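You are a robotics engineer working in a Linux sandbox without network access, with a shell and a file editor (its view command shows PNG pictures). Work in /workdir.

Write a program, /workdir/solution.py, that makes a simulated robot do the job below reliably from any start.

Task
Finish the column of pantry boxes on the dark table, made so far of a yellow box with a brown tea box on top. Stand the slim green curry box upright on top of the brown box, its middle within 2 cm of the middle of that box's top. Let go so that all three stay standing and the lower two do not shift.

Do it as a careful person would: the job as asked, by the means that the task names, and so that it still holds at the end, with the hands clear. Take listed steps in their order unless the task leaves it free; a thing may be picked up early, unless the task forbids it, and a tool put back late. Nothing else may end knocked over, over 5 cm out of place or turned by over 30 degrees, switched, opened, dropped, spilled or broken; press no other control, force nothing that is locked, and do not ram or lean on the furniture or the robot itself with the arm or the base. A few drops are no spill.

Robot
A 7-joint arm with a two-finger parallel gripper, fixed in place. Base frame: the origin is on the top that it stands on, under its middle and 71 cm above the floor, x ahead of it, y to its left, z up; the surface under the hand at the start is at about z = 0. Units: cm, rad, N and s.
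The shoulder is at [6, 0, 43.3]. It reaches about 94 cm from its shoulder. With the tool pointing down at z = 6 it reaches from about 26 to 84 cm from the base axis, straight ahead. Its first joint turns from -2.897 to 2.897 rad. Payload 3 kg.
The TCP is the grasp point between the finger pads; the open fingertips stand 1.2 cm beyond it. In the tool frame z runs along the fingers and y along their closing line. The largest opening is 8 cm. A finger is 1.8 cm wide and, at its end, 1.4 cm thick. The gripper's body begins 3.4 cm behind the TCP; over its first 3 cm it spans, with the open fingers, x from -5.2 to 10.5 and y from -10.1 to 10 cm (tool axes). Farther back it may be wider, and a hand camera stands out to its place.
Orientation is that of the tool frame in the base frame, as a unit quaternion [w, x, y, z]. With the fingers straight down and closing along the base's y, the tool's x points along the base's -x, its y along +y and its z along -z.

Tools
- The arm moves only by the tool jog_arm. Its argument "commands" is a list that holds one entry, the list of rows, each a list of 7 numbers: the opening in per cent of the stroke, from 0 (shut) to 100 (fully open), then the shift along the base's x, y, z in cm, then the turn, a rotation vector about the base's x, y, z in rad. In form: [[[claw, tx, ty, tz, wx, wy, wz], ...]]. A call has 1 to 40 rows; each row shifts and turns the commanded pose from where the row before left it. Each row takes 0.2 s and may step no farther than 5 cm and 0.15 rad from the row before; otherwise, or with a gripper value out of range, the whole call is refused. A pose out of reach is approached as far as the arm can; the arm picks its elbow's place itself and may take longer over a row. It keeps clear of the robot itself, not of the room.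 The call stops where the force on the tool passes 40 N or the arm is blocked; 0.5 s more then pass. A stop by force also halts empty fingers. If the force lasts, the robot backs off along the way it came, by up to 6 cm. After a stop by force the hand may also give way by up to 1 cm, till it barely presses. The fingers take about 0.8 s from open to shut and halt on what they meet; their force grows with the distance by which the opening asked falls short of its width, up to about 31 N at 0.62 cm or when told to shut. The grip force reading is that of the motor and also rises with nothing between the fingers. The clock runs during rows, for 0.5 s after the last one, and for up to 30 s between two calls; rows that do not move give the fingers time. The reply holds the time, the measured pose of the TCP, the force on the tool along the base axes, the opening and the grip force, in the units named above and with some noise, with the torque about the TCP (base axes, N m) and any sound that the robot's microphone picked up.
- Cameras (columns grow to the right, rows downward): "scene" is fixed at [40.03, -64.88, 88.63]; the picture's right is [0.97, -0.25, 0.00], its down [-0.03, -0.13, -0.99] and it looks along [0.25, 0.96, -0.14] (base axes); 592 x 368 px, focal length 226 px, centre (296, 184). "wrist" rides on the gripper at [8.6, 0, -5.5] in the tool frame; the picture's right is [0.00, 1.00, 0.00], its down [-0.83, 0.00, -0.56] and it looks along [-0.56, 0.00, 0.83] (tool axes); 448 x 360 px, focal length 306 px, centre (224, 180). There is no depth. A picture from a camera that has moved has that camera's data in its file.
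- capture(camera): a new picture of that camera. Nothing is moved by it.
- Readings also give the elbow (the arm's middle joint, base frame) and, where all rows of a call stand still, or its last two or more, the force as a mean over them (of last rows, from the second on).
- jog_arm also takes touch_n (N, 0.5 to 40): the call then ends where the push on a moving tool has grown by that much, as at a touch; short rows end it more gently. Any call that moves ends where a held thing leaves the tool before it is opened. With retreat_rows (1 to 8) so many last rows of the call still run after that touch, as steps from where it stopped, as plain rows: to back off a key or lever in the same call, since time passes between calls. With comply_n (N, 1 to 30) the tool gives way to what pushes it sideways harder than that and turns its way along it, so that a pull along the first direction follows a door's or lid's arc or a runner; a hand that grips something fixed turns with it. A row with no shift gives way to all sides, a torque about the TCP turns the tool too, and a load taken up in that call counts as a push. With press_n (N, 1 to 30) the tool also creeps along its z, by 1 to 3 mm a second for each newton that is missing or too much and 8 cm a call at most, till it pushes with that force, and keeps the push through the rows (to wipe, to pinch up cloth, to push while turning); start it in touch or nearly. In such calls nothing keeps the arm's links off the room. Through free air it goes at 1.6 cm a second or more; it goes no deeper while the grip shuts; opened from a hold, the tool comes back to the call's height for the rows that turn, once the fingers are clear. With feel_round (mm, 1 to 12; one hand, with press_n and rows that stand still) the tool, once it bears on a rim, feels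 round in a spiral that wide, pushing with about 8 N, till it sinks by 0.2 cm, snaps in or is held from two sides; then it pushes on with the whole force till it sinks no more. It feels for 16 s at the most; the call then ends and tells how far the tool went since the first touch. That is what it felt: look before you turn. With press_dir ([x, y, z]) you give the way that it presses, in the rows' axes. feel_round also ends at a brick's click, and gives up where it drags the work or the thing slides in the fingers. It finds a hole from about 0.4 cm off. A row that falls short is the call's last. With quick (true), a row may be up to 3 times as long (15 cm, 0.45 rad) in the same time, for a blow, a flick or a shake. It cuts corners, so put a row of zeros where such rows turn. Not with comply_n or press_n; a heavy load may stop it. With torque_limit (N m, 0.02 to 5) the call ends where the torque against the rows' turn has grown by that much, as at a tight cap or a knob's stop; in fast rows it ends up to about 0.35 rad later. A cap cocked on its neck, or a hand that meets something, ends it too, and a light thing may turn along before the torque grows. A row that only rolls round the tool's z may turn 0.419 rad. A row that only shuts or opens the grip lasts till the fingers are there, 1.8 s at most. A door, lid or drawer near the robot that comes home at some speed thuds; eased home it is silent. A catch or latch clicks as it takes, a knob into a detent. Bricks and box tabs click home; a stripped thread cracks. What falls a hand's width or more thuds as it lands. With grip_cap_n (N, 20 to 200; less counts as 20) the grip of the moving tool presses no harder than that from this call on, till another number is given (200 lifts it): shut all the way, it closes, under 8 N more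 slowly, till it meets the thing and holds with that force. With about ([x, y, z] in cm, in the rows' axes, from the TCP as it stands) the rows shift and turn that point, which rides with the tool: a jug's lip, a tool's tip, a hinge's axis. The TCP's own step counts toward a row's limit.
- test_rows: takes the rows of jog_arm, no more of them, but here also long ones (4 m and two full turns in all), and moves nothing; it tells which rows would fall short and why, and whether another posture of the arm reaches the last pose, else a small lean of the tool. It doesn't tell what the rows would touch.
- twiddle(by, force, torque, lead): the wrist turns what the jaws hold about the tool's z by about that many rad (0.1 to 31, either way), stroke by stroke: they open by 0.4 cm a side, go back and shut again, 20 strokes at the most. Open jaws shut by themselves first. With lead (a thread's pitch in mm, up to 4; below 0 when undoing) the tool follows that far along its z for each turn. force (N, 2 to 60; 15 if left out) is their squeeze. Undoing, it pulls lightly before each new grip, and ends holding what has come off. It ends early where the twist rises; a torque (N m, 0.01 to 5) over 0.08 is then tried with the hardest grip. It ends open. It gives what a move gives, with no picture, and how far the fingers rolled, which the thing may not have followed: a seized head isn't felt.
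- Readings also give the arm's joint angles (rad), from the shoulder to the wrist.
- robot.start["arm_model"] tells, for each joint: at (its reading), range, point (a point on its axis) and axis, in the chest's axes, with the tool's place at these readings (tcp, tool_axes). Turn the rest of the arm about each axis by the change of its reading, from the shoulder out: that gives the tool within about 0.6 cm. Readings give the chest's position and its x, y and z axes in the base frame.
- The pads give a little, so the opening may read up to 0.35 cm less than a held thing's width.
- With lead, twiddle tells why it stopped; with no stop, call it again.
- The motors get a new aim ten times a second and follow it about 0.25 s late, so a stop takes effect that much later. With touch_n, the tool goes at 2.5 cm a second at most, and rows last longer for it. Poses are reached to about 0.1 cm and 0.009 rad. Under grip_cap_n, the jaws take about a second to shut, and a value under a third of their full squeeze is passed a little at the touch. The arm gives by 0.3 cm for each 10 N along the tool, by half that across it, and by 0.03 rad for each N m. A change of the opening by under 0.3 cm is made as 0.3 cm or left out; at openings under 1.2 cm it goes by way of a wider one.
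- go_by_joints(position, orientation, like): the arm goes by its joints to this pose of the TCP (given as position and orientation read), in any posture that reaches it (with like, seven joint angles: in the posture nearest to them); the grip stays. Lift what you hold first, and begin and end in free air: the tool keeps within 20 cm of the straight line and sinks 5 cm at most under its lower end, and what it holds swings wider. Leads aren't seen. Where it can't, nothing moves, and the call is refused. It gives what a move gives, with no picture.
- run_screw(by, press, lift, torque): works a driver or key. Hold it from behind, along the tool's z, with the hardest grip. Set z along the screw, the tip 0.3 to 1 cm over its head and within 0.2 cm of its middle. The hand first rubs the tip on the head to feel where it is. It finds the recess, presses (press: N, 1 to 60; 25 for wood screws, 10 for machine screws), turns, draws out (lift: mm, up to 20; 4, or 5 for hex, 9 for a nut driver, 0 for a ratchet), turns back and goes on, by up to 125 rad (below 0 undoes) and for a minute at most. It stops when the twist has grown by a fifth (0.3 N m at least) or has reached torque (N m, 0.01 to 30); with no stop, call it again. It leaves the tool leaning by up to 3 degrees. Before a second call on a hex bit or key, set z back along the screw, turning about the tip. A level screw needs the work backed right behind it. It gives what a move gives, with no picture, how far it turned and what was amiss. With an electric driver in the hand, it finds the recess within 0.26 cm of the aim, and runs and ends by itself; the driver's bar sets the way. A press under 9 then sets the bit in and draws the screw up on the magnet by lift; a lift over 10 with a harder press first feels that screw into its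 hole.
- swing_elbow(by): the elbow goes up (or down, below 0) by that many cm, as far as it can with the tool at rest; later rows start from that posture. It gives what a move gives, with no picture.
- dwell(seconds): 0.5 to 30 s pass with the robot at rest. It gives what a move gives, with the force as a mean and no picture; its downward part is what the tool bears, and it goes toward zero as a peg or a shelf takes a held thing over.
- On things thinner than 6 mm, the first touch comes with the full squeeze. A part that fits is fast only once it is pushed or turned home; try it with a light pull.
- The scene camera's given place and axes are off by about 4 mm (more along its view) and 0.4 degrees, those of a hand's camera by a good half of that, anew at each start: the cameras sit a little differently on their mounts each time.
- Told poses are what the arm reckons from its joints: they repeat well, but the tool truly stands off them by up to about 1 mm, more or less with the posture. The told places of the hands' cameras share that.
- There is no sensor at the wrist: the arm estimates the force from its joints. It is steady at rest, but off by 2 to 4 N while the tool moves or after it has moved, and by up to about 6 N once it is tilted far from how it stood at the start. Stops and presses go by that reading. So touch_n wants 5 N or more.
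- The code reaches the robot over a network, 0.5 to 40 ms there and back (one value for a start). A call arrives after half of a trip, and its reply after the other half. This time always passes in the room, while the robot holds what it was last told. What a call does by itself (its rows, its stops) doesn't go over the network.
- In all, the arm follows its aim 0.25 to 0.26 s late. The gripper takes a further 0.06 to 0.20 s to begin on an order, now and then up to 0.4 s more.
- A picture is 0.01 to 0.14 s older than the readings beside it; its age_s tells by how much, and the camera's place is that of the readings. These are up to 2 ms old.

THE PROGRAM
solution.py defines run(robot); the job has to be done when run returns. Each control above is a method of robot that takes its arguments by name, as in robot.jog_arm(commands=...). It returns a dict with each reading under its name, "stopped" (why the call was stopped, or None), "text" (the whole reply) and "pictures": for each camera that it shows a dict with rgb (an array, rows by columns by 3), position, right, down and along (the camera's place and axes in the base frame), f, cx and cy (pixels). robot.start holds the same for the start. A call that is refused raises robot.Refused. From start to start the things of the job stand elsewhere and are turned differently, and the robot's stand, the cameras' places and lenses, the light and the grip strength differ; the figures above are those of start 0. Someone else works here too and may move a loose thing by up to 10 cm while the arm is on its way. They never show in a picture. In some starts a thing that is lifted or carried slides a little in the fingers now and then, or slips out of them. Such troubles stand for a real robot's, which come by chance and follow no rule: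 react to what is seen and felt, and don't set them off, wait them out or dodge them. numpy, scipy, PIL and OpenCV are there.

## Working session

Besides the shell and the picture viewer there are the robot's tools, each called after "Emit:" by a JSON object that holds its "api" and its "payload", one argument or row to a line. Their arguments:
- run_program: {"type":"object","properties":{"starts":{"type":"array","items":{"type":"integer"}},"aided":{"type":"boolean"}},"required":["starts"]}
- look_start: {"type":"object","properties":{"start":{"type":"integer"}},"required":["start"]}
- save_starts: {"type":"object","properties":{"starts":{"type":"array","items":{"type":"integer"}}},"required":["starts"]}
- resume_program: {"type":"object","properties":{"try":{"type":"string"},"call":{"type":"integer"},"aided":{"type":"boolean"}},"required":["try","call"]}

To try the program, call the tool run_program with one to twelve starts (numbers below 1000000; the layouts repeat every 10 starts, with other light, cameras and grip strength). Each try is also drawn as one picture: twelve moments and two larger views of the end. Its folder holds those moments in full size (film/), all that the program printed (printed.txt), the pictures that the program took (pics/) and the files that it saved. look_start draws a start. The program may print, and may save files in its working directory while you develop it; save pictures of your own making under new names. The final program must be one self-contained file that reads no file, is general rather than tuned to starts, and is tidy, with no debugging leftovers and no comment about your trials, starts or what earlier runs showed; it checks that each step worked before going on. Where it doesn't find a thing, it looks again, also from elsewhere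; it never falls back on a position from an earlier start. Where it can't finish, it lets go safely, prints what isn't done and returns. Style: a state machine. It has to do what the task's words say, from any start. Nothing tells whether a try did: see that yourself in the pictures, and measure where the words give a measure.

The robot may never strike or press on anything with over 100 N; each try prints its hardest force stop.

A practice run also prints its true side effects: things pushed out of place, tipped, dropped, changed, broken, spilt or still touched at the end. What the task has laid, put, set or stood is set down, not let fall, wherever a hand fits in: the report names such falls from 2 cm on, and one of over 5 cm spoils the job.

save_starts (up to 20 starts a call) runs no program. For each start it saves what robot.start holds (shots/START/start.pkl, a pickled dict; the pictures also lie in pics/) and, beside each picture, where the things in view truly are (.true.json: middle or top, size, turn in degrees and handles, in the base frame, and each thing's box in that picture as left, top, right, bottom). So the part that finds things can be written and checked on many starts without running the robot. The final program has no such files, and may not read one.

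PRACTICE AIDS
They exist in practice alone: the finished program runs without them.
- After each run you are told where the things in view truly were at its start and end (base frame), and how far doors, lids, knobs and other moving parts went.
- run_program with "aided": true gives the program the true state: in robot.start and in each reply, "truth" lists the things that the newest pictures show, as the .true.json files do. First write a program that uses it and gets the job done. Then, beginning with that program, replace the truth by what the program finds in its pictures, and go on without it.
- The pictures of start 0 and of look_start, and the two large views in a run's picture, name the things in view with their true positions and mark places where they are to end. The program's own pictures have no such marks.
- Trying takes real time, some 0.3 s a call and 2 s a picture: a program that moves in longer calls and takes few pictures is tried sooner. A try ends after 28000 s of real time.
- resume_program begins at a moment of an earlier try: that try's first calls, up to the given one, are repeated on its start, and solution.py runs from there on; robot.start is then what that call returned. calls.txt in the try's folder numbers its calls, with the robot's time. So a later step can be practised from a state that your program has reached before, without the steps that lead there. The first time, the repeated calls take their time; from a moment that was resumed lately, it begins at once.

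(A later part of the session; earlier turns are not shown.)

```bash
cd /workdir; cat src/b_vision.py
```

```text
# ---------------------------------------------------------------- pictures and box models

def ramp(x, zero, one):
    return np.clip((x - zero) / (one - zero), 0, 1)


def bilinear(table, layer, u, v):
    u, v = np.clip(u, 0, table.shape[2] - 1.001), np.clip(v, 0, table.shape[1] - 1.001)
    i, j = v.astype(int), u.astype(int)
    a, b, flat, row = v - i, u - j, table.ravel(), table.shape[2]
    k = (layer * table.shape[1] + i) * row + j
    return (1 - a) * ((1 - b) * flat[k] + b * flat[k + 1]) + a * ((1 - b) * flat[k + row] + b * flat[k + row + 1])


class Carton:
    """What a box looks like: six faces of one colour, with pale patches printed on them.

    A patch is (axis of its face, side, its span along the next axis, its span along the one after),
    in halves of the box's size. Its glossy faces may mirror the colour of a neighbour.
    """

    def __init__(self, size, colour, mirrored, prints):
        self.size, self.colour, self.mirrored = size, colour, mirrored
        faces = [(axis, side, (-1, 1), (-1, 1)) for axis in range(3) for side in (-1, 1)]
        self.quads = np.array([self.quad(*patch) for patch in faces + prints])
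        self.printed = np.arange(len(self.quads)) >= len(faces)
        # For each side of a patch, the face beyond it; -1 where it runs within a face.
        middles = (self.quads + np.roll(self.quads, -1, 1)) / size
        self.beyond = np.array([[next((k for k, (axis, side, *_) in enumerate(faces)
                                       if axis != patch[0] and np.isclose(middle[axis], side)), -1) for middle in sides]
                                for patch, sides in zip(faces + prints, middles)])

    def quad(self, axis, side, first, second):
        corners = np.zeros((4, 3))
        corners[:, axis] = side
        corners[:, (axis + 1) % 3] = np.array(first)[[0, 1, 1, 0]]
        corners[:, (axis + 2) % 3] = np.array(second)[[0, 0, 1, 1]]
        return corners[::-side] * self.size / 2


BANDS_AND_LABELS = [(0, -1, (-1, 1), (0.85, 1)), (0, 1, (-1, 1), (0.85, 1)), (2, 1, (0.85, 1), (-1, 1)),
                    (1, -1, (-0.25, 0.88), (-0.87, 0.87)), (1, -1, (-0.85, -0.4), (-0.5, 0.5))]
CURRY_BOX = Carton(CURRY, "green", None,
                   BANDS_AND_LABELS + [(1, 1, (-0.06, 0.41), (-0.72, 0.72)), (1, 1, (-0.68, -0.25), (-0.93, 0.93))])
TEA_BOX = Carton(TEA, "brown", "yellow", BANDS_AND_LABELS + [(1, 1, (-0.08, 1), (-1, 1))])
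BARLEY_BOX = Carton(BARLEY, "yellow", "brown", [])


class View:
    """One picture: its camera, how green, brown, yellow or pale each pixel is, its edges and the bare table."""

    def __init__(self, picture, hand=()):
        self.pose = Pose(picture["position"], np.transpose([picture[k] for k in ("right", "down", "along")]))
        self.f, self.centre = picture["f"], np.array([picture["cx"], picture["cy"]])
        rgb = cv2.GaussianBlur(np.float32(picture["rgb"]) / 255, (0, 0), 0.7)
        hue, sat, val = cv2.split(cv2.cvtColor(rgb, cv2.COLOR_RGB2HSV))
        lit = ramp(val, 0.04, 0.08)
        self.colour = {"green": ramp(hue, 58, 70) * ramp(hue, 125, 108) * ramp(sat, 0.16, 0.34) * lit,
                       "brown": ramp(hue, 6, 12) * ramp(hue, 37, 32) * ramp(sat, 0.38, 0.52) * lit,
                       "yellow": ramp(hue, 34, 39) * ramp(hue, 62, 55) * ramp(sat, 0.36, 0.48) * lit}
        self.pale = ramp(val, 0.25, 0.45) * ramp(sat, 0.52, 0.4)
        self.hand = self.cover(hand)
        gx, gy = (cv2.Sobel(np.log(rgb + 0.1), cv2.CV_32F, *order) / 8 for order in ((1, 0), (0, 1)))
        self.edges = np.pad([(gx * gx).mean(2), (gx * gy).mean(2), (gy * gy).mean(2)], ((0, 0), (1, 1), (1, 1)))
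        dark_and_plain = (val < 0.45) & (sat * val < 0.12) & ((gx * gx + gy * gy).mean(2) < 0.06 ** 2)
        self.bare = (cv2.erode(np.uint8(dark_and_plain), np.ones((3, 3))) > 0) & ~self.hand

    def project(self, points):
        local = self.pose.to_local(points)
        return self.centre + self.f * local[..., :2] / np.maximum(local[..., 2:], 0.5)

    def cover(self, boxes):
        """The pixels that these boxes may hide."""
        mask = np.zeros(self.pale.shape, np.uint8)
        for box in boxes:
            points = box.skin(2.0)
            points = points[self.pose.to_local(points)[:, 2] > 1]
            if len(points) > 2:
                cv2.fillConvexPoly(mask, cv2.convexHull(self.project(points).astype(np.int32)), 1)
        return cv2.dilate(mask, np.ones((7, 7))) > 0

    def shows_near(self, colour, points):
        """Which of the points have some of that colour within a few cm of them in the picture."""
        sums, (u, v) = cv2.integral(self.colour[colour])[None], self.project(points).T
        r = 4 * self.f / np.maximum(self.pose.to_local(points)[:, 2], 5)
        return sum(a * b * bilinear(sums, 0, u + a * r, v + b * r) for a in (-1, 1) for b in (-1, 1)) > 0.15 * r * r


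class Clutter:
    """Tells where other things may be: wherever no view looks through to the bare table or to these boxes."""

    def __init__(self, views, boxes=()):
        self.views = [(view, np.pad(view.bare | view.cover(boxes), 1)) for view in views]

    def hides(self, points):
        hidden = np.ones(len(points), bool)
        for view, free in self.views:
            u, v = np.clip(view.project(points) + 1, 0, np.array(free.shape[::-1]) - 1).astype(int).T
            hidden &= ~free[v, u]
        return hidden

    def risk(self, points):
        """A measure of how likely the points are to meet something; low ones count most."""
        height = points[:, 2] - TABLE
        return self.hides(points) @ (np.exp(-height / 2.5) + 0.03 * ramp(height, 32, 20))


class Match:
    """Scores poses of one carton in one view, by the colours inside its faces and the edges around them."""

    def __init__(self, view, carton, occluders=()):
        self.view, self.carton = view, carton
        colour, pale = view.colour[carton.colour], view.pale
        plain = colour + (1 - colour) * (np.maximum(0.8 * pale, view.colour.get(carton.mirrored, 0)) - 1)
        printed = (1 - colour) * (0.8 * pale - 0.4) - 0.8 * colour
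        clear = ~(view.cover(occluders) | view.hand) | (colour > 0.5)
        layers = np.array([plain, printed - plain, np.ones_like(plain)]) * clear
        self.sums = np.array([cv2.integral(layer, sdepth=cv2.CV_64F) for layer in layers])

    def outlines(self, p, R):
        """The patches that face the camera: pose index, whether printed, corners and sides in pixels,
        and how surely each side shows as an edge."""
        points = np.einsum("hij,qcj->hqci", R, self.carton.quads, optimize=True) + p[:, None, None]
        ahead = ((points - self.view.pose.p) @ self.view.pose.R[:, 2]).min((1, 2)) > 0.5
        quads = self.view.project(points)
        sides = np.roll(quads, -1, 2) - quads
        area = ahead[:, None] * (quads[..., 0] * sides[..., 1] - quads[..., 1] * sides[..., 0]).sum(2) / 2
        which, patch = np.nonzero(area > 0)
        printed, beyond = self.carton.printed[patch], self.carton.beyond[patch]
        # The sides of a patch that is seen nearly edge on fall together, and must not count twice.
        broad = ramp(area / (np.abs(sides).max((2, 3)) + 1e-6), 0, 5)
        weights = np.where(printed[:, None], 0.7 * (beyond < 0), 1 - 0.75 * broad[which[:, None], beyond])
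        return which, printed, quads[which, patch], sides[which, patch], weights * broad[which, patch, None]

    def inside(self, layer, corners, sides, steps):
        """Sum of a layer within each outline, from its summed-area table."""
        t = np.linspace(0, 1, steps + 1)
        u, v = corners[..., :1] + sides[..., :1] * (t[1:] + t[:-1]) / 2, corners[..., 1:] + sides[..., 1:] * t
        layer = np.reshape(layer, (-1, 1, 1)).astype(int)
        return (bilinear(self.sums, layer, u, v[..., 1:]) - bilinear(self.sums, layer, u, v[..., :-1])).sum((1, 2))

    def along(self, corners, sides, steps, contrast=0.04):
        """How many pixels of each side lie on an edge of about that contrast or more, which runs its way."""
        t = (np.arange(steps) + 0.5) / steps
        du, dv = sides[..., :1], sides[..., 1:]
        xx, xy, yy = (bilinear(self.view.edges, k, corners[..., :1] + du * t + 0.5, corners[..., 1:] + dv * t + 0.5)
                      for k in range(3))
        length = np.hypot(du, dv) + 1e-6
        across = np.sqrt(np.maximum(xx * dv * dv - 2 * xy * du * dv + yy * du * du, 0)) / length
        return (across / (across + contrast) * length).mean(2)

    def score(self, p, R, edge_weight=0):
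        steps = 12 if edge_weight else 5
        which, printed, corners, sides, weights = self.outlines(p, R)
        total = self.inside(printed, corners, sides, steps)
        if edge_weight:
            total += edge_weight * (weights * self.along(corners, sides, steps)).sum(1)
        return np.bincount(which, total, len(p))

    def sharpness(self, p, R):
        """How exactly the outlines lie on edges; unlike the score, it gains nothing by nearness to the camera."""
        which, _, corners, sides, weights = self.outlines(p, R)
        total = np.bincount(which, (weights * self.along(corners, sides, 16, 0.3)).sum(1), len(p))
        return total * self.view.pose.to_local(p)[:, 2]

    def support(self, pose):
        """How well colours and edges bear the pose out (1 at best), and the share of the box that is in view."""
        _, printed, corners, sides, weights = self.outlines(pose.p[None], pose.R[None])
        seen = self.inside(2, corners, sides, 12)
        area = (corners[..., 0] * sides[..., 1] - corners[..., 1] * sides[..., 0]).sum(1) / 2
        colours = self.inside(printed, corners, sides, 12).sum() / max(seen @ np.where(printed, -0.6, 1), 1)
        edges = (weights * self.along(corners, sides, 24)).sum() / max((weights * np.linalg.norm(sides, axis=2)).sum(), 1)
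        return colours, edges, seen[~printed].sum() / max(area[~printed].sum(), 1)


# ---------------------------------------------------------------- finding the boxes

Sighting = namedtuple("Sighting", "pose colours edges in_view")

PLACES = np.array([(x, y) for x in range(-100, 101, 2) for y in range(-100, 101, 2) if 20 < np.hypot(x, y) < 105], float)
HALF_TURNS = [np.diag(signs) for signs in ((1, 1, 1), (-1, -1, 1), (1, -1, -1), (-1, 1, -1))]
UPRIGHT, ON_EDGE, FLAT = np.eye(3), turn(Y * np.pi / 2), turn(X * np.pi / 2)


def climb(score, start, spread, rounds=6, count=120):
    """Maximise a score by sampling ever more closely around the best tries."""
    random = np.random.default_rng(0)
    best, mean, cov = np.array(start, float), np.array(start, float), np.diag(np.square(spread))
    for _ in range(rounds):
        tries = np.vstack([best, random.multivariate_normal(mean, cov, count)])
        elite = tries[np.argsort(-score(tries))[:count // 8]]
        cov = 0.25 * cov + 0.75 * (elite - mean).T @ (elite - mean) / len(elite)
        best, mean = elite[0], elite.mean(0)
    return best


def score_of(score, pose, edge_weight=0):
    return score(pose.p[None], pose.R[None], edge_weight)[0]


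def slide_to_fit(score, pose, spread, edge_weight=0, count=120):
    """The best pose that a shift on the level and a turn about the vertical make of this one."""
    def poses(x):
        return pose.p + level(x), turn(x[:, 2:] * Z) @ pose.R
    p, R = poses(climb(lambda x: score(*poses(x), edge_weight), np.zeros(3), spread * np.array([1, 1, 0.2]), 6, count)[None])
    return Pose(p[0], R[0])


def scan(score, view, colour, z, rest, flips, places=PLACES):
    """Rough poses of a box that rests that way with its middle at height z, one for each way round."""
    places = np.c_[places, np.full(len(places), z)]
    places = places[view.shows_near(colour, places)]
    if not len(places):
        return []
    turns = turn(np.outer(np.arange(6) * np.pi / 6, Z)) @ rest
    p, R = np.repeat(places, len(turns), 0), np.tile(turns, (len(places), 1, 1))
    best = [np.argmax(score(p, R @ flip)) for flip in flips]
    return [slide_to_fit(score, Pose(p[k], R[k] @ flip), 1.0) for k, flip in zip(best, flips)]


def column_of(tea):
    """The tea box at that pose and the barley box under it."""
    return [Box(tea, TEA), Box(tea.shifted(-Z * (TEA[2] + BARLEY[2]) / 2), BARLEY)]


def find_column(view, known=None, occluders=(), places=PLACES):
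    """The best sighting of a brown box on a yellow one, or None. Its pose is the brown box's."""
    tea, barley = Match(view, TEA_BOX, occluders), Match(view, BARLEY_BOX, occluders)

    def score(p, R, edge_weight=0):
        upper, lower = tea.score(p, R, edge_weight), barley.score(p - Z * (TEA[2] + BARLEY[2]) / 2, R, edge_weight)
        return upper + lower + 2 * np.minimum(np.minimum(upper, lower), 0)

    poses = scan(score, view, "brown", COLUMN_TOP - TEA[2] / 2, UPRIGHT, HALF_TURNS[:2], places) + [known] * bool(known)
    if not poses:
        return None
    pose = max((slide_to_fit(score, pose, 0.5, 12, 200) for pose in poses), key=lambda pose: score_of(score, pose, 12))
    pose = max((slide_to_fit(tea.score, Pose(pose.p, pose.R @ flip), 0.4, 8) for flip in HALF_TURNS[:2]),
               key=lambda pose: score_of(tea.score, pose, 1))
    return Sighting(pose, *tea.support(pose))


def follow_curry(view, tea, known):
    """A sighting of the curry box at or near the pose in which it was last seen."""
    match = Match(view, CURRY_BOX, column_of(tea) if tea else ())
    pose = slide_to_fit(match.score, slide_to_fit(match.score, known, 0.7), 0.3, 4)
    return Sighting(pose, *match.support(pose))


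def find_curry(view, tea=None, known=None):
    """The best sighting of the curry box, standing or lying on the table or on the column, or None."""
    sighting = known and follow_curry(view, tea, known)
    if sighting and sighting.colours > 0.7 and apart(sighting.pose, known) < 1:
        return sighting
    match = Match(view, CURRY_BOX, column_of(tea) if tea else ())
    poses = []
    for rest, flips in ((UPRIGHT, HALF_TURNS[:2]), (ON_EDGE, HALF_TURNS), (FLAT, HALF_TURNS)):
        rise = np.abs(rest[2]) @ CURRY / 2
        poses += scan(match.score, view, "green", TABLE + rise, rest, flips)
        if tea:
            on_top = tea.p[:2] + np.array(list(itertools.product((-2, 0, 2), repeat=2)))
            poses += [pose for pose in scan(match.score, view, "green", COLUMN_TOP + rise, rest, flips, on_top)
                      if np.linalg.norm(level(pose.p - tea.p)) < 5]
    if not poses:
        return None
    pose = slide_to_fit(match.score, max(poses, key=lambda pose: score_of(match.score, pose)), 0.3, 4)
    return Sighting(pose, *match.support(pose))


def find_fallen(views, tea, rough, before):
    """The pose of the fallen curry box from several views. It may rest aslant, if something is there to prop it.

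    Besides its place and turn, the fit allows for a shift that is common to all the pictures.
    """
    matches = [Match(view, CURRY_BOX, column_of(tea)) for view in views]

    def fit(measure, pose, spread, tilt):
        def poses(x):
            R = turn(x[:, 2:5]) @ pose.R
            return np.c_[pose.p[:2] + x[:, :2], TABLE + np.abs(R[:, 2]) @ CURRY / 2], R

        def score(x):
            p, R = poses(x)
            return sum(measure(match, p + x[:, 5:] @ match.view.pose.R.T, R) for match in matches)

        x = climb(score, np.zeros(8), (spread, spread, tilt, tilt, spread / 8, 0.2, 0.2, 0.3), 12, 240)[None]
        p, R = poses(x)
        return score(x)[0], Pose(p[0], R[0])

    _, pose = max((fit(Match.score, Pose(rough.p, rough.R @ flip), 1.5, 0.2) for flip in HALF_TURNS), key=lambda found: found[0])
    level_score, level_pose = fit(Match.sharpness, at_rest(pose), 0.3, 0.0)
    footprint = Box(level_pose, CURRY - 1).skin(0.5) * (1, 1, 0) + TABLE * Z
    by_column = clearance(Box(pose, CURRY).skin(), [Pose()], column_of(tea)) < 1
    if not by_column and before.hides(footprint).mean() < 0.06 and apart(pose, level_pose) < 3:
        return level_pose
    score, pose = max((fit(Match.sharpness, pose.toward(level_pose, share), 0.2, 0.05) for share in (0, 0.5, 1)),
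                      key=lambda found: found[0])
    return pose if score > 1.05 * level_score and apart(pose, at_rest(pose)) > 1.1 else level_pose


def find_held(view, tool, hold):
    """A sighting of the curry box, in the tool frame, after it may have slid or swung between the pads."""
    match = Match(view, CURRY_BOX)

    def holds(x):
        swing = turn(x[:, 3:] * Y)
        return x[:, :3] + swing @ hold.p, swing @ hold.R

    def score(x, edge_weight=20):
        p, R = holds(x)
        at_pads = (np.abs(p[:, None] @ R)[:, 0] < CURRY / 2 + 2.5).all(1) & (np.abs(x[:, 1]) < 0.5)
        moved = np.abs(x) @ (1, 1, 1, 12)
        return np.where(at_pads, match.score(tool.to_base(p), tool.R @ R, edge_weight) - 150 * moved, -np.inf)

    rough = [climb(lambda x: score(x, 0), np.zeros(4), (1.0, 0.2, 1.2, swing), 8, 300) for swing in (0, 0.25)]
    fits = np.array([climb(score, x, (0.2, 0.1, 0.3, 0.03), 8, 160) for x in [np.zeros(4), *rough]])
    pose = Pose(*(part[np.argmax(score(fits))] for part in holds(fits)))
    return Sighting(pose, *match.support(tool @ pose))
```

```bash
cd /workdir; sed -n 1,350p src/c_job.py
```

```text
# ---------------------------------------------------------------- grasps and routes

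# tip, entry: where the box fills the whole stroke, the fingertip corner that goes in first (tool frame), and how deep.
Grasp = namedtuple("Grasp", "on_box opening width tip entry", defaults=[None, None])
# start: the posture from which the grasp is approached; rise, end: how high a fallen box is lifted, and the
# posture in which it then hangs over its goal.
Plan = namedtuple("Plan", "grasp goal start rise end", defaults=[None, None])

CARRY_GAP = 4.5
HOVER = 5.5
TRAVEL_Z = 36.0
AIM = 1.2
ROLL = 0.08     # how much the hand is rolled while its first fingertip goes in beside a box that lies flat


def by_cost(option):
    return option[0]


def is_upright(pose):
    return pose.R[2, 2] > 0.999


def upright_at(foot, R):
    """The curry box standing on that spot, facing the way R does."""
    return Pose(foot + Z * CURRY[2] / 2, turn(Z * np.arctan2(R[1, 0], R[0, 0])))


def top_of(tea):
    return tea.p + Z * TEA[2] / 2


def way_in(tool):
    """From free air to a grasp: high over it, just short of it, and there."""
    near = tool.backed(HOVER)
    return [near.shifted(4 * Z).raised_to(TRAVEL_Z), near, tool]


def away_from(tea, pose):
    away = level(pose.p - tea.p)
    return away / max(np.linalg.norm(away), 5.0)


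def upright_grasps(curry, tea):
    """Ways to take the standing box by its broad faces, each with a cost: central, deep and clear ones cost least."""
    column = column_of(tea)
    for heading, lean, along, depth in itertools.product((0, np.pi), np.radians([0, -15, 15, -30, 30, 45, 60, 70, 80]),
                                                         (0, -1, 1, -2, 2, -2.8, 2.8), (2.8, 2.3, 1.8, 1.3)):
        on_box = Pose(R=turn(Z * heading)) @ Pose((along, 0, CURRY[2] / 2 - depth), pointing(0, lean))
        if lean * along < 0 or clearance(HAND, [on_box], [Box(Pose(), CURRY)]) < 0.55:
            continue
        tool = curry @ on_box
        approach = [tool, tool.backed(HOVER / 2), tool.backed(HOVER), tool.backed(HOVER).shifted(6 * Z)]
        lifted = [tool.shifted(rise * (Z + 0.15 * away_from(tea, curry))) for rise in (4, 9)]
        hand_room = clearance(HAND, approach + lifted, column)
        # The box tops mirror the lamps unless the camera looks back along the base's x.
        glare = max(0, (tool.R @ CAMERA_ALONG)[0] + 0.3)
        for opening in (8.0, 6.0, 4.6):
            room = min(hand_room, clearance(finger_points(opening), approach, column))
            cost = (2.5 * max(0, 2.0 - room) + 8 * max(0, 1.2 - room) + max(2.5 * lean, -6 * lean) + 0.7 * abs(along)
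                    - 1.2 * depth - 0.4 * opening + glare)
            if room > 0.4:
                yield cost, Grasp(on_box, opening, CURRY[1])


def edging_axes(curry, grasp):
    """The way up from the flat box, and the way across it from the leading fingertip."""
    return curry.R @ resting_axes(curry)[0].R[:, 2], -np.sign(grasp.tip[1]) * curry.R @ grasp.on_box.R[:, 1]


def edging(curry, grasp, outside, depth, roll):
    """The tool pose with the leading fingertip that far outside the flat box and below its top, the other raised."""
    tool, (up, inward) = curry @ grasp.on_box, edging_axes(curry, grasp)
    rolled = tool.turned(roll * np.cross(inward, up), tool.to_base(grasp.tip))
    return rolled.shifted((grasp.entry - depth) * up - outside * inward)


def pushed(curry, point, shift):
    """Where the lying box goes when this point of it is moved over the table: off its middle, it turns too."""
    lever = level(point - curry.p)
    spin = np.cross(lever, shift)[2] / (lever @ lever + (CURRY[0] ** 2 + CURRY[2] ** 2) / 4.5)
    return curry.turned(spin * Z, point).shifted(shift)


def shoved(curry, grasp, by):
    """Where the flat box goes when the leading fingertip pushes it that far."""
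    return pushed(curry, (curry @ grasp.on_box).to_base(grasp.tip), by * edging_axes(curry, grasp)[1])


def way_down(curry, grasp):
    """From free air to a grasp of the fallen box, by way of the outermost poses of edging in."""
    high, near, tool = way_in(curry @ grasp.on_box)
    if grasp.tip is None:
        return [high, near, tool]
    return [high, near, edging(curry, grasp, 0.8, 0.6, ROLL), shoved(curry, grasp, 1.0) @ grasp.on_box]


def fallen_grasps(curry):
    """Ways to take the fallen box from above, with the box in front of the camera."""
    axes, (length, width, height) = resting_axes(curry)
    for heading, lean, along in itertools.product((0, np.pi), np.radians([-45, -30, -15, 0, 15, 30, 45, 60, 75]),
                                                  np.array([-1, -0.5, 0, 0.5, 1]) * (length / 2 - 1.2)):
        R = turn(Z * heading) @ pointing(0, lean)
        if width < STROKE - 1:
            grasps = [Grasp(axes @ Pose((along, 0, height / 2 - depth), R), opening, width)
                      for depth in (1.8, 2.8, 5.5, 8.0) for opening in (8.0, 5.5, 4.2)]
        else:
            corner = np.array([-0.9 * np.sign(lean), 0, 1.2])
            grasps = [Grasp(axes @ Pose((along, 0, height / 2 - entry) - R @ corner, R), STROKE, width,
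                            corner + side * STROKE / 2 * Y, entry) for side in (-1, 1) for entry in (2.1, 1.6) if lean]
        for grasp in grasps:
            held = Box(grasp.on_box.inverse(), CURRY)
            if ((held.corners() - CAMERA_AT) @ CAMERA_ALONG).min() > 2 and held.distance(HAND).min() > 0.55:
                yield grasp


def can_stand(grasp):
    """Whether a box so held can be stood up. Pads that span its whole width only come off near its top."""
    height, pointing_up = grasp.on_box.p[2], grasp.on_box.R[2, 2]
    return (pointing_up < 0.1 and height > -0.1) if grasp.tip is None else (pointing_up < 0 and height > 5)


def carry_route(tool, hold, goal, tea):
    """Tool poses that take the held box up and over its goal, by the shortest way that is clear of the column."""
    above, load = (goal @ hold.inverse()).shifted(CARRY_GAP * Z), np.vstack([HAND, Box(hold, CURRY).skin(2.0)])
    start = tool.shifted(1.5 * away_from(tea, tool))
    for up, over in ((0.2, 0.5), (0.2, 0.3), (0.4, 0.3), (0.4, 0.1), (0.7, 0.1), (1.0, 0.0)):
        route = [start.shifted(up * (above.p[2] - tool.p[2]) * Z), start.toward(above, over).raised_to(above.p[2]), above]
        if clearance(load, sweep(*route), column_of(tea)) > 2.0:
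            break
    return route


def beside_column(above, origin, tea):
    """A tool pose level with the one above the column, from which the camera sees its top past the held box."""
    side = above.R[:, 1] * np.copysign(9.0, (origin.p - above.p) @ above.R[:, 1])
    poses = [above.shifted(side + back * unit(level(above.R[:, 0]))) for back in sorted(range(-10, 13, 2), key=abs)]
    return max(poses, key=lambda pose: min(0.99, unit(pose.to_local(top_of(tea) + side) - CAMERA_AT) @ CAMERA_ALONG))


# ---------------------------------------------------------------- planning

def plan_stacking(arm, curry, tea):
    """The best grasp of the standing box with which the arm can take it onto the column, or None."""
    for _, grasp in sorted(upright_grasps(curry, tea), key=lambda option: option[0] + arm.distrust(curry @ option[1].on_box)):
        tool, hold = curry @ grasp.on_box, grasp.on_box.inverse()
        for R in sorted((tea.R @ flip for flip in HALF_TURNS[:2]), key=lambda R: -R[:, 0] @ curry.R[:, 0]):
            goal = upright_at(top_of(tea), R)
            poses = way_in(tool) + carry_route(tool, hold, goal, tea) + [goal @ grasp.on_box]
            for chain in arm.postures(poses, column_of(tea)):
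                return Plan(grasp, goal, chain[0])
    return None


class Righting:
    """Plans how to stand the fallen box on the table, or how to get it to where that can be done."""

    RISES = (DISHES + 3, DISHES + 10, DISHES + 18, COLUMN_TOP + 8)

    def __init__(self, arm, curry, tea, clutter):
        self.arm, self.curry, self.tea, self.clutter, self.column = arm, curry, tea, clutter, column_of(tea)
        self.spots, self.standing_costs = self.free_spots(), {}

    def free_spots(self):
        """A few places with bare table all round, near the column but with room for the hand; with their costs."""
        disc = np.array([(r * np.cos(a), r * np.sin(a), 0) for r in (2, 5, 8, 11) for a in np.arange(0, 6.28, 0.3)])
        places = np.c_[PLACES, np.full(len(PLACES), TABLE)]
        places = places[np.abs(np.linalg.norm(level(places - self.tea.p), axis=1) - 23) < 7]
        costs = np.array([20 * self.clutter.hides(place + disc).mean() + 0.1 * abs(np.linalg.norm(place) - 62)
                          + 0.1 * np.linalg.norm(level(place - self.tea.p)) for place in places])
        spots = []
        for k in np.argsort(costs):
            if costs[k] < costs.min() + 3 and all(np.linalg.norm(places[k] - spot) > 5 for _, spot in spots):
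                spots.append((costs[k] - costs.min(), places[k]))
        return spots[:7]

    def tightness(self, curry, grasp):
        """A cost for how little room there is for the grasp; infinite if there is none."""
        way, hand = way_down(curry, grasp), hand_points(grasp.opening)
        if clearance(hand, way[2:], [layer(0)]) < 0.4 or clearance(hand, way, self.column) < 0.7:
            return np.inf
        room, (axes, size) = clearance(hand, sweep(*way), self.column), resting_axes(curry)
        cost = (2.5 * max(0, 2.0 - room) + 0.3 * max(self.clutter.risk(pose.to_base(hand)) for pose in way[2:])
                + np.arccos(np.clip(-way[1].R[2, 2], -1, 1)) - 0.2 * grasp.opening
                + 0.5 * max(-3, (axes.inverse() @ grasp.on_box).p[2] - size[2] / 2))
        if grasp.tip is not None:
            before, after = (self.room_for(pose) for pose in (curry, shoved(curry, grasp, 1.8)))
            tip = (curry @ grasp.on_box).to_base(grasp.tip)
            cost += 15 * (after < min(0, before)) + max(0, tip[2] - TABLE - size[2] + grasp.entry) + 4 * (2.1 - grasp.entry)
        return cost if room > 0.7 else np.inf

    def room_for(self, curry):
        return clearance(Box(curry, CURRY).skin(), [Pose()], self.column)

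    def lifting(self, curry, grasp):
        """Postures in which the grasp is approached and the box is lifted by each of the rises, or None."""
        lifted = [(curry @ grasp.on_box).shifted(rise * Z) for rise in self.RISES]
        chain = next(self.arm.postures(way_down(curry, grasp) + lifted, self.column), None)
        return chain and chain[:1] + chain[-len(lifted):]

    def goals(self, curry, grasp, standing):
        """Poses in which the box can be left, with their costs, cheapest first."""
        rest = at_rest(Pose(R=UPRIGHT if standing else curry.R if abs(curry.R[2, 2]) < 0.7 else ON_EDGE))
        hand, options = hand_points(grasp.opening), []
        for (cost, spot), yaw in itertools.product(self.spots, np.arange(12) * np.pi / 6):
            goal = Pose(level(spot), turn(yaw * Z)) @ rest
            tool = goal @ grasp.on_box
            if clearance(hand, [tool], [layer(0)]) > 0.4 and clearance(hand, way_in(tool), self.column) > 2.5:
                options.append((cost + 0.3 * self.clutter.risk(tool.to_base(hand))
                                + 0.5 * np.linalg.norm(turn_between(curry.R, goal.R)), goal))
        return sorted(options, key=by_cost)

    def swing(self, grasp, lifted, goal):
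        """The lowest clear swing from one of the lifted postures to over the goal: its cost, rise and end."""
        tool, load = goal @ grasp.on_box, np.vstack([HAND, Box(grasp.on_box.inverse(), CURRY).skin(2.0)])
        poses = [tool.shifted(rise * Z) for rise in self.RISES[::-1]] + way_in(tool)[::-1]
        for chain in itertools.islice(self.arm.postures(poses, self.column), 2):
            for rise, start, end in zip(self.RISES, lifted, chain[len(self.RISES) - 1::-1]):
                if self.arm.swing_is_clear(start, end, load, self.column + [layer(DISHES - 2)]):
                    yield 0.12 * rise + 0.4 * np.abs(end - start).max(), rise, end
                    break

    def carrying_plans(self, curry, grasp, standing, bound):
        """Ever cheaper plans under the bound that lift the box and stand or lay it elsewhere, with their costs."""
        chain = self.lifting(curry, grasp)
        for goal_cost, goal in self.goals(curry, grasp, standing) if chain else []:
            if goal_cost + 2.5 > bound:
                break
            if not standing:
                goal_cost += self.standing_cost(goal)
            for swing_cost, rise, end in self.swing(grasp, chain[1:], goal) if goal_cost + 2 < bound else []:
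                if goal_cost + swing_cost < bound:
                    bound = goal_cost + swing_cost
                    yield bound, Plan(grasp, goal, chain[0], rise, end)

    def standing_cost(self, curry):
        """How hard it would be to stand the box from this pose. The fewer grasps serve, the less leeway there is."""
        key = tuple(np.round(np.r_[curry.p, curry.R[:, 2]], 1))
        if key not in self.standing_costs:
            options = [(self.tightness(curry, grasp), grasp) for grasp in fallen_grasps(curry) if can_stand(grasp)]
            options = sorted((option for option in options if option[0] < 12 and self.lifting(curry, option[1])), key=by_cost)
            self.standing_costs[key] = next((0.5 * (cost + rest) + 32 / len(options) - 4 for cost, grasp in options[:3]
                                             for rest, _ in self.carrying_plans(curry, grasp, True, np.inf)), np.inf)
        return self.standing_costs[key]

    def plan(self, lay_cost):
        """The cheapest plan that lifts the box, or None."""
        options = []
        for grasp in fallen_grasps(self.curry):
            cost = self.tightness(self.curry, grasp) + self.arm.distrust(self.curry @ grasp.on_box)
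            if can_stand(grasp):
                options.append((cost + 3 * (1 + grasp.on_box.R[2, 2]), grasp, True))
            if abs(self.curry.R[2, 2]) < 0.7 or self.curry.R[2, 2] < 0:
                options.append((cost + lay_cost + 0.2 * abs(grasp.on_box.p[2]), grasp, False))
        bound, best = 40.0, None
        for grasp_cost, grasp, standing in sorted(options, key=by_cost):
            if grasp_cost + 2.5 > bound:
                break
            for cost, plan in self.carrying_plans(self.curry, grasp, standing, bound - grasp_cost):
                bound, best = grasp_cost + cost, plan
        return best

    def strokes(self):
        """Ways to push the box toward the free spots: a cost, a point low on one of its sides, and the shift."""
        axes, size = resting_axes(self.curry)
        frame = self.curry @ axes
        for (x, y), reach in itertools.product([(-1, 0), (1, 0), *itertools.product((-0.7, 0, 0.7), (-1, 1))], (4, 8, 12)):
            point = frame.to_base(size / 2 * (x, y, -1)) + 0.9 * Z
            shift, way = -reach * unit(level(frame.R @ (y * Y if y else x * X))), [self.curry]
            for k in range(4):
                way.append(pushed(way[-1], point + k * shift / 4, shift / 4))
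            if min(self.room_for(pose) for pose in way[1:]) > min(1.5, self.room_for(self.curry) - 0.3):
                swept = np.vstack([Box(pose, CURRY + 2).skin() for pose in way[1:]]) * (1, 1, 0) + TABLE * Z
                yield (40 * self.clutter.hides(swept).mean() + 0.5 * max(0, 8 - self.room_for(way[-1]))
                       + min(cost + 0.4 * np.linalg.norm(level(way[-1].p - spot)) for cost, spot in self.spots)), point, shift

    def push(self):
        """The tool's way and its first posture for the best stroke in reach, or None."""
        hand, box, options = hand_points(0.0), [Box(self.curry, CURRY)], []
        for (cost, point, shift), lean, heading in itertools.product(self.strokes(), np.radians([0, 25, 50]), np.arange(12) * np.pi / 6):
            R = pointing(heading, lean)
            start = Pose(point - 3 * unit(shift) - R @ (-0.9, 0, 1.2), R)
            end = start.shifted(shift + 2 * unit(shift))
            way = [start.raised_to(TRAVEL_Z), start.shifted(4 * Z), start, end, end.shifted(-unit(shift))]
            if (clearance(hand, way[1:3], box) > 0.6 and clearance(HAND, [start.shifted(3 * unit(shift))], box + [layer(0)]) > 0.5
                    and clearance(hand, way[2:], self.column) > 1.2):
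                risk = max(self.clutter.risk(pose.to_base(hand)) for pose in way[2:])
                options.append((cost + 0.3 * risk + lean + 3 * self.arm.distrust(start), way + [way[-1].raised_to(TRAVEL_Z)]))
        for cost, way in sorted(options, key=by_cost):
            if cost < 40 and clearance(hand, sweep(*way), self.column) > 1.2:
                for chain in self.arm.postures(way, self.column):
                    return way, chain[0]
        return None


# ---------------------------------------------------------------- the job

def is_curry(seen, colours=0.5):
    return seen is not None and seen.colours > colours and seen.in_view > 0.2


def is_column(seen):
    return seen is not None and seen.in_view > 0.2 and seen.colours > (0.15 if seen.edges > 0.7 else 0.4)


class Job:
    """The state machine: each state is a method that does one step, checks it and returns the next state."""

    MOST_VISITS = 40

    def __init__(self, robot):
        self.robot, self.arm = robot, Arm(robot)
        self.tea = self.curry = None    # where the two boxes were last seen
        self.views = []                 # the wrist camera's latest pictures
        self.clutter = None             # where other things may be, once the curry box has fallen
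        self.plan = None                # how the curry box is taken, and where it goes
        self.hold = None                # its pose in the tool frame, while it is held
        self.visits = Counter()

    def run(self):
        state = self.survey
        while state:
            self.visits[state.__name__] += 1
            try:
                if self.visits[state.__name__] > self.MOST_VISITS:
                    raise Trouble(f"the step '{state.__name__}' keeps failing")
                state = state()
            except Dropped:
                print("The curry box slipped out of the fingers.")
                state = self.back_off
            except (Trouble, self.robot.Refused) as trouble:
                print(f"Not done: the curry box is not standing on the column, because {trouble}.")
                state = self.let_go()

    # ---- states

    def survey(self):
        """Look over the table till the column and the curry box have both been seen well."""
        spots, self.curry = self.likely_spots(), None
        for attempt in range(16):
            if not spots:
                break
            if not self.look_at(spots.pop(0), 52, np.pi, 0.3, attempt // 2):
                continue
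            view = self.view()
            column = find_column(view, self.tea)
            if is_column(column) and column.in_view > 0.8:
                self.tea = column.pose
```

```bash
cd /workdir; sed -n 350,710p src/c_job.py
```

```text
                self.tea = column.pose
            curry = find_curry(view, column.pose if is_column(column) else self.tea)
            if is_curry(curry) and curry.in_view > 0.8:
                self.curry = curry.pose
            if self.tea and self.curry:
                return self.approach if self.visits["survey"] == 1 and is_upright(self.curry) else self.inspect
            if attempt < 6:
                spots = [seen.pose.p for seen, wanted in ((column, is_column(column) and not self.tea),
                                                          (curry, is_curry(curry) and not self.curry)) if wanted] + spots
        raise Trouble("the curry box cannot be found" if self.tea else "the column cannot be found")

    def inspect(self):
        """Look at a box that has fallen from more sides, to see how it lies and what is around it."""
        views = self.views[-1:]
        for variant in (1, 2):
            if self.look_at(self.curry.p, 46, np.pi, 0.3, variant):
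                views.append(self.view())
        if self.curry.p[2] < COLUMN_TOP:
            self.curry = find_fallen(views, self.tea, self.curry, Clutter(self.views))
        self.clutter = Clutter(views, [Box(self.curry, CURRY)])
        return self.verify if self.curry.p[2] > COLUMN_TOP and is_upright(self.curry) else self.approach

    def approach(self):
        """Choose a grasp and bring the open fingers round the box, looking again on the way."""
        arm = self.arm
        if is_upright(self.curry):
            self.plan = plan_stacking(arm, self.curry, self.tea)
        else:
            self.plan = Righting(arm, self.curry, self.tea, self.clutter).plan(7 + self.visits["turn_over"])
        if not self.plan:
            return self.push if self.clutter else self.survey
        grasp, column = self.plan.grasp, column_of(self.tea)
        self.travel(self.plan.start)
        arm.grip(grasp.opening)
        for stage in range(2):
            way = way_down(self.curry, grasp)[stage:]
            if not (arm.keeps_clear(way, column) and arm.move(way[0], step=2.0)):
                return self.withdraw("The arm does not get to the curry box this way.", stage)
            view = self.view()
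            if Match(view, CURRY_BOX).support(self.curry)[2] > 0.3:
                seen = follow_curry(view, self.tea, self.curry)
                if not is_curry(seen, 0.25) or apart(seen.pose, self.curry) > (2.5 if self.plan.rise else 1.2):
                    return self.withdraw("The curry box is not where it was seen before.", stage)
                self.curry = seen.pose
        if not arm.keeps_clear(way_down(self.curry, grasp)[2:], column):
            return self.withdraw("The arm does not get to the curry box this way.", 1)
        if grasp.tip is not None:
            return self.edge_in
        if arm.move(self.curry @ grasp.on_box, step=0.5, touch_n=8):
            return self.take
        return self.withdraw("The fingers did not get round the curry box.", 2)

    def push(self):
        """Where the fingers cannot get round the fallen box, push it to a freer place with their tips."""
        arm = self.arm
        stroke = self.curry.p[2] < COLUMN_TOP and Righting(arm, self.curry, self.tea, self.clutter).push()
        if not stroke:
            raise Trouble("the hand cannot get at it")
        way, posture = stroke
        arm.failed.append(way[2])
        self.travel(posture)
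        arm.grip(0)
        if arm.keeps_clear(way, column_of(self.tea)) and arm.move(*way[:2], step=1.5, touch_n=15):
            arm.move(*way[2:-1], step=0.3, touch_n=7)
        arm.move(arm.pose.shifted(4 * Z), arm.pose.raised_to(TRAVEL_Z), step=1.5)
        arm.grip(STROKE)
        return self.survey

    def edge_in(self):
        """Get the fingers down both sides of the flat box, which is as wide as they open.

        Each fingertip in turn feels its top. Then the first goes down beside it and pushes it along,
        which leaves the second just clear of its far edge, and the hand rolls level and presses down.
        """
        arm, grasp = self.arm, self.plan.grasp
        up, inward = edging_axes(self.curry, grasp)
        across = np.cross(inward, up)

        def pose(outside, depth, roll):
            return edging(self.curry, grasp, outside, depth, roll)

        def sunk():
            return (pose(0, 0, 0).to_base(grasp.tip) - arm.pose.to_base(grasp.tip)) @ up

        def feel(outside):
            arm.move(pose(outside, -1.4, ROLL), step=1.0)
            missed = arm.move(pose(outside, 1.8, ROLL), step=0.15, touch_n=6)
            depth = sunk()
            arm.move(pose(outside, depth - 1.0, ROLL), step=1.0)
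            return np.nan if missed else depth

        near, far = feel(-1.0) + ROLL, feel(0.8) - ROLL * STROKE
        if not abs(far - near) < 1.4:
            return self.withdraw("The top of the curry box was not felt where it was seen.", 2)
        slope = (near - far) / STROKE if abs(near - far) > 0.2 else 0
        self.curry = self.curry.turned(slope * across, pose(0, 0, 0).to_base(grasp.tip)).shifted(-near * up)
        arm.move(pose(0.8, -0.6, ROLL), pose(0.8, 0.33, ROLL), step=0.3)
        self.curry = shoved(self.curry, grasp, 0.4)
        for _ in range(3):
            arm.move(pose(0, 0.33, ROLL), step=0.3, pressing=True)
            spin = turn_between(self.curry.R, follow_curry(self.view(), self.tea, self.curry).pose.R)
            self.curry = self.curry.turned(np.clip(spin @ up, -0.05, 0.05) * up, pose(0, 0, 0).to_base(grasp.tip))
            free, start, self.curry = arm.reading["wrist_force"], pose(0, 0.33, ROLL), shoved(self.curry, grasp, 0.5)
            arm.move(start, pose(0, 0.33, 0), step=0.1, pressing=True)
            for depth in np.arange(0.6, grasp.entry + 0.9, 0.3):
                arm.move(pose(0, depth, 0), step=0.1, pressing=True)
                if sunk() > grasp.entry - 0.15 or np.subtract(arm.reading["wrist_force"], free) @ up > 23:
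                    break
            if sunk() > 0.9:
                self.curry = arm.pose.shifted((sunk() - grasp.entry) * up) @ grasp.on_box.inverse()
                return self.take
        self.hold = arm.pose.inverse() @ self.curry
        arm.move(pose(0, 0, 0), step=0.3, pressing=True)
        self.release()
        return self.withdraw("The fingers did not get round the curry box.", 0)

    def take(self):
        """Shut the fingers and check that they hold the box as planned."""
        self.arm.grip(0)
        self.hold = self.arm.pose.inverse() @ self.curry
        if abs(self.arm.gap - self.plan.grasp.width) < 0.5 and self.hold_is_firm(1.5):
            return self.lift
        print("The fingers have not taken the curry box well.")
        self.release()
        return self.survey

    def lift(self):
        """Raise the box off its support and check that it has come along."""
        self.haul(self.arm.pose.shifted(3 * (Z + 0.15 * away_from(self.tea, self.curry))), step=1.0)
        if not self.hold_is_firm(1.2) and self.visits["put_back"] < 5:
            print("The curry box has slid in the fingers.")
            return self.put_back
        return self.turn_over if self.plan.rise else self.place if self.curry.p[2] > COLUMN_TOP else self.carry

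    def turn_over(self):
        """Swing the fallen box round to its planned pose on the table, and leave it there."""
        plan = self.plan
        self.haul((self.curry @ plan.grasp.on_box).shifted(plan.rise * Z), step=2.0)
        arrived = self.arm.swing_to(plan.end)
        self.check_grip()
        if not arrived:
            raise Trouble("the arm cannot turn it over")
        self.curry = plan.goal
        self.haul((plan.goal @ self.hold.inverse()).shifted(CARRY_GAP * Z), step=2.0)
        self.set_down(plan.goal)
        self.release()
        return self.survey

    def carry(self):
        """Take the box over the column, and see where the column's top is now."""
        route = carry_route(self.arm.pose, self.hold, self.plan.goal, self.tea)
        for way in (route, [beside_column(route[-1], self.curry, self.tea)]):
            self.haul(*way, step=2.0)
            view = self.view()
            self.check_hold(view)
            column = find_column(view, self.tea, [Box(self.arm.pose @ self.hold, CURRY)])
            if is_column(column):
                self.tea = column.pose
                return self.place
        print("The column is not where it was seen before.")
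        self.haul(route[1], route[0], step=2.0)
        self.tea = None
        return self.put_back

    def place(self):
        """Set the box down on the middle of the brown box, and let go."""
        goal = upright_at(top_of(self.tea), self.plan.goal.R)
        self.haul((goal @ self.hold.inverse()).shifted(CARRY_GAP * Z), step=2.0)
        self.set_down(goal)
        self.release()
        return self.verify

    def verify(self):
        """Look at the finished column; take the box again if it stands too far off the middle."""
        for attempt in range(3):
            if not self.look_at(top_of(self.tea) + 3 * Z, 38, np.pi - 0.7, 0.65, attempt):
                continue
            view = self.view()
            curry = find_curry(view, self.tea, upright_at(top_of(self.tea), self.curry.R))
            if not (is_curry(curry) and is_upright(curry.pose) and curry.pose.p[2] > COLUMN_TOP):
                continue
            column = find_column(view, self.tea, [Box(curry.pose, CURRY)])
            if is_column(column):
                self.tea = column.pose
            self.curry = curry.pose
            off = np.linalg.norm(level(self.curry.p - self.tea.p))
            if off > AIM and (self.visits["verify"] < 3 or off > 2.0):
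                return self.approach
            print(f"Done: the curry box stands on the brown box, {off:.1f} cm from the middle of its top.")
            return None
        return self.survey

    def put_back(self):
        """Set the box down where it came from, so as to take it afresh."""
        self.set_down(self.curry)
        self.release()
        return self.survey

    def back_off(self):
        """Take the empty hand out of the way of a box that has slipped."""
        self.hold = None
        self.arm.grip(self.plan.grasp.opening)
        self.arm.move(self.arm.pose.shifted(6 * Z).raised_to(TRAVEL_Z))
        return self.survey

    def let_go(self):
        """Leave things safe: whatever is held is set down, and the hand is raised."""
        try:
            if self.hold:
                self.set_down(self.curry)
                self.release()
            self.arm.move(self.arm.pose.raised_to(TRAVEL_Z))
        except (Trouble, Dropped, self.robot.Refused) as trouble:
            print(f"The hand could not be cleared: {trouble!r}")

    # ---- looking

    def view(self):
        picture = self.robot.capture(camera="wrist")["pictures"]["wrist"]
        view = View(picture, [finger.carried_by(self.arm.pose) for finger in fingers(self.arm.gap)])
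        self.views = self.views[-40:] + [view]
        return view

    def likely_spots(self):
        """Where to look: where the scene camera sees the boxes, around them, then all over the table."""
        view = View(self.robot.capture(camera="scene")["pictures"]["scene"])
        seen = find_curry(view, self.tea)
        curry, tea = seen.pose if is_curry(seen) else self.curry, self.tea
        if curry and not tea:
            seen = find_column(view, places=PLACES[np.linalg.norm(PLACES - curry.p[:2], axis=1) < 45])
            tea = seen.pose if seen and seen.edges > 0.7 else None
        known = [pose.p for pose in (curry, tea) if pose]
        spots = [np.mean(known, 0)] + [known[0] + 22 * way for way in (0 * X, Y, -Y, -X)] if known else []
        return spots + [turn(azimuth * Z) @ (62, 0, 10) for azimuth in (1.0, 1.5, 0.5, 0.0, -0.5)]

    def look_at(self, target, distance, heading, slant, variant):
        """Point the wrist camera at the target; each variant prefers another side. False if out of reach."""
        azimuth = np.arctan2(target[1], target[0])
        sides = [(heading, slant), (azimuth, slant + 0.3), (azimuth + np.pi / 2, slant)]
        for heading, tilt in sides[variant % 3:] + sides[:variant % 3]:
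            pose = lookout(target, distance, heading, tilt).raised_to(COLUMN_TOP + CURRY[2] + 6)
            for joints, in self.arm.postures([pose], []):
                self.travel(joints)
                self.arm.move(self.arm.pose)
                return True
        return False

    def check_hold(self, view=None):
        """Measure how the box sits in the fingers. False if the picture does not tell."""
        seen = find_held(view or self.view(), self.arm.pose, self.hold)
        found = seen.colours > 0.4 and seen.in_view > 0.05
        if found:
            self.hold = seen.pose
        return found

    def hold_is_firm(self, play):
        """Whether the box sits in the fingers as was thought. One that had fallen may sag more, or be hidden by dishes."""
        before, seen = self.hold, self.check_hold()
        return apart(self.hold, before) < 4 if self.plan.rise else seen and apart(self.hold, before) < play

    def check_grip(self):
        if self.arm.gap < self.plan.grasp.width - 0.8 or "left the tool" in (self.arm.reading["stopped"] or ""):
            raise Dropped

    # ---- moving

    def travel(self, joints):
        """Take the empty hand to a posture, over the top of everything."""
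        arm = self.arm
        obstacles = (column_of(self.tea) if self.tea else []) + ([Box(self.curry, CURRY)] if self.curry else [])
        for _ in range(3):
            path = [arm.forward(between)[0] for between in np.linspace(arm.joints, joints, 32)]
            if clearance(hand_points(arm.gap), path, obstacles) > 2.5 and min(pose.p[2] for pose in path) > TRAVEL_Z - 4:
                break
            arm.move(arm.pose.shifted(6 * Z))
        if arm.swing_to(joints):
            return
        if self.tea or not all(arm.swing_to(posture) for posture in [*ROUND_THE_MAST, joints]):
            raise Trouble("the arm is blocked")

    def withdraw(self, reason, stages):
        """Give the grasp up, and go back by so many stages of the way in. Returns the next state."""
        print(reason)
        tool = self.curry @ self.plan.grasp.on_box
        self.arm.failed.append(tool)
        self.arm.move(self.arm.pose, *reversed(way_in(tool)[:stages]), step=2.0)
        return self.survey

    def haul(self, *poses, step, touch_n=None):
        """Move with the box in the fingers. True if a touch ended the move."""
        arrived = self.arm.move(*poses, step=step, **({"touch_n": touch_n} if touch_n else {}))
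        self.check_grip()
        if not arrived and not touch_n:
            raise Trouble("the arm cannot go on with it")
        return not arrived

    def set_down(self, goal):
        """Lower the held box to the goal till its support is felt."""
        arm = self.arm
        for _ in range(6):
            self.check_hold()
            tool = goal @ self.hold.inverse()
            height = arm.pose.p[2] - tool.p[2]
            if height > 2.0:
                touched = self.haul(tool.shifted(height * Z), tool.shifted(1.2 * Z), step=0.4, touch_n=8)
            else:
                touched = self.haul(tool.shifted(height * Z), tool.shifted(-1.2 * Z), step=0.15, touch_n=5)
            if touched:
                self.check_hold()
                if lowest(arm.pose @ self.hold) < lowest(goal) + 0.9:
                    return
        raise Trouble("no support is felt under it")

    def release(self):
        """Open the fingers and draw them off the box."""
        arm = self.arm
        arm.grip(self.plan.grasp.opening)
        self.curry = arm.pose @ self.hold
        if self.plan.grasp.tip is not None:
            self.twist_off()
        self.hold = None
        high, near, _ = way_in(arm.pose)
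        arm.move(near, step=1.0)
        arm.move(high)

    def twist_off(self):
        """Open pads still cling to a box as wide as the stroke: twist them to and fro as they rise, till it stays behind."""
        arm, box, origin = self.arm, self.curry, self.arm.pose
        standing = is_upright(at_rest(box))
        # A lying box creeps the way the fingers point, so the hand draws back from it as it rises.
        rise = 0.3 * (Z if standing else Z - unit(level(origin.R[:, 2])))
        for _ in range(30):
            start = arm.pose
            depths = -Box(box, CURRY).distance(start.to_base(PAD))
            if depths.max() < -0.5 or start.p[2] > origin.p[2] + 5:
                return
            middle = start.to_base(PAD[depths >= min(0, depths.max())].mean(0))
            twists = [start.turned(0.139 * (-1) ** k * start.R[:, 1], middle).shifted(rise * k / 8) for k in range(8)]
            if not arm.move(*twists, start.shifted(rise), step=3.5):
                arm.move(start.shifted(2 * rise), step=0.5)
            box = arm.pose @ self.hold if self.check_hold() else self.curry
            # If the box has come up with the pads, or its foot has crept from under it, bring it back to rest.
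            foot = box.to_local(min(Box(box, CURRY).corners(), key=lambda corner: corner[2]))
            rest = self.curry.shifted(level(box.to_base(foot) - self.curry.to_base(foot)))
            back = np.clip(rest.to_base(box.to_local(middle)) - middle, -1, (1, 1, 0))
            if not standing or np.linalg.norm(level(start.p - origin.p)) > 4:
                back *= Z
            if np.linalg.norm(back * (1, 1, 1.5)) > 0.6:
                arm.move(arm.pose.shifted(back + 0.2 * Z), step=0.3, touch_n=15)
                box = rest
        raise Trouble("it clings to the fingers")


def run(robot):
    Job(robot).run()
```

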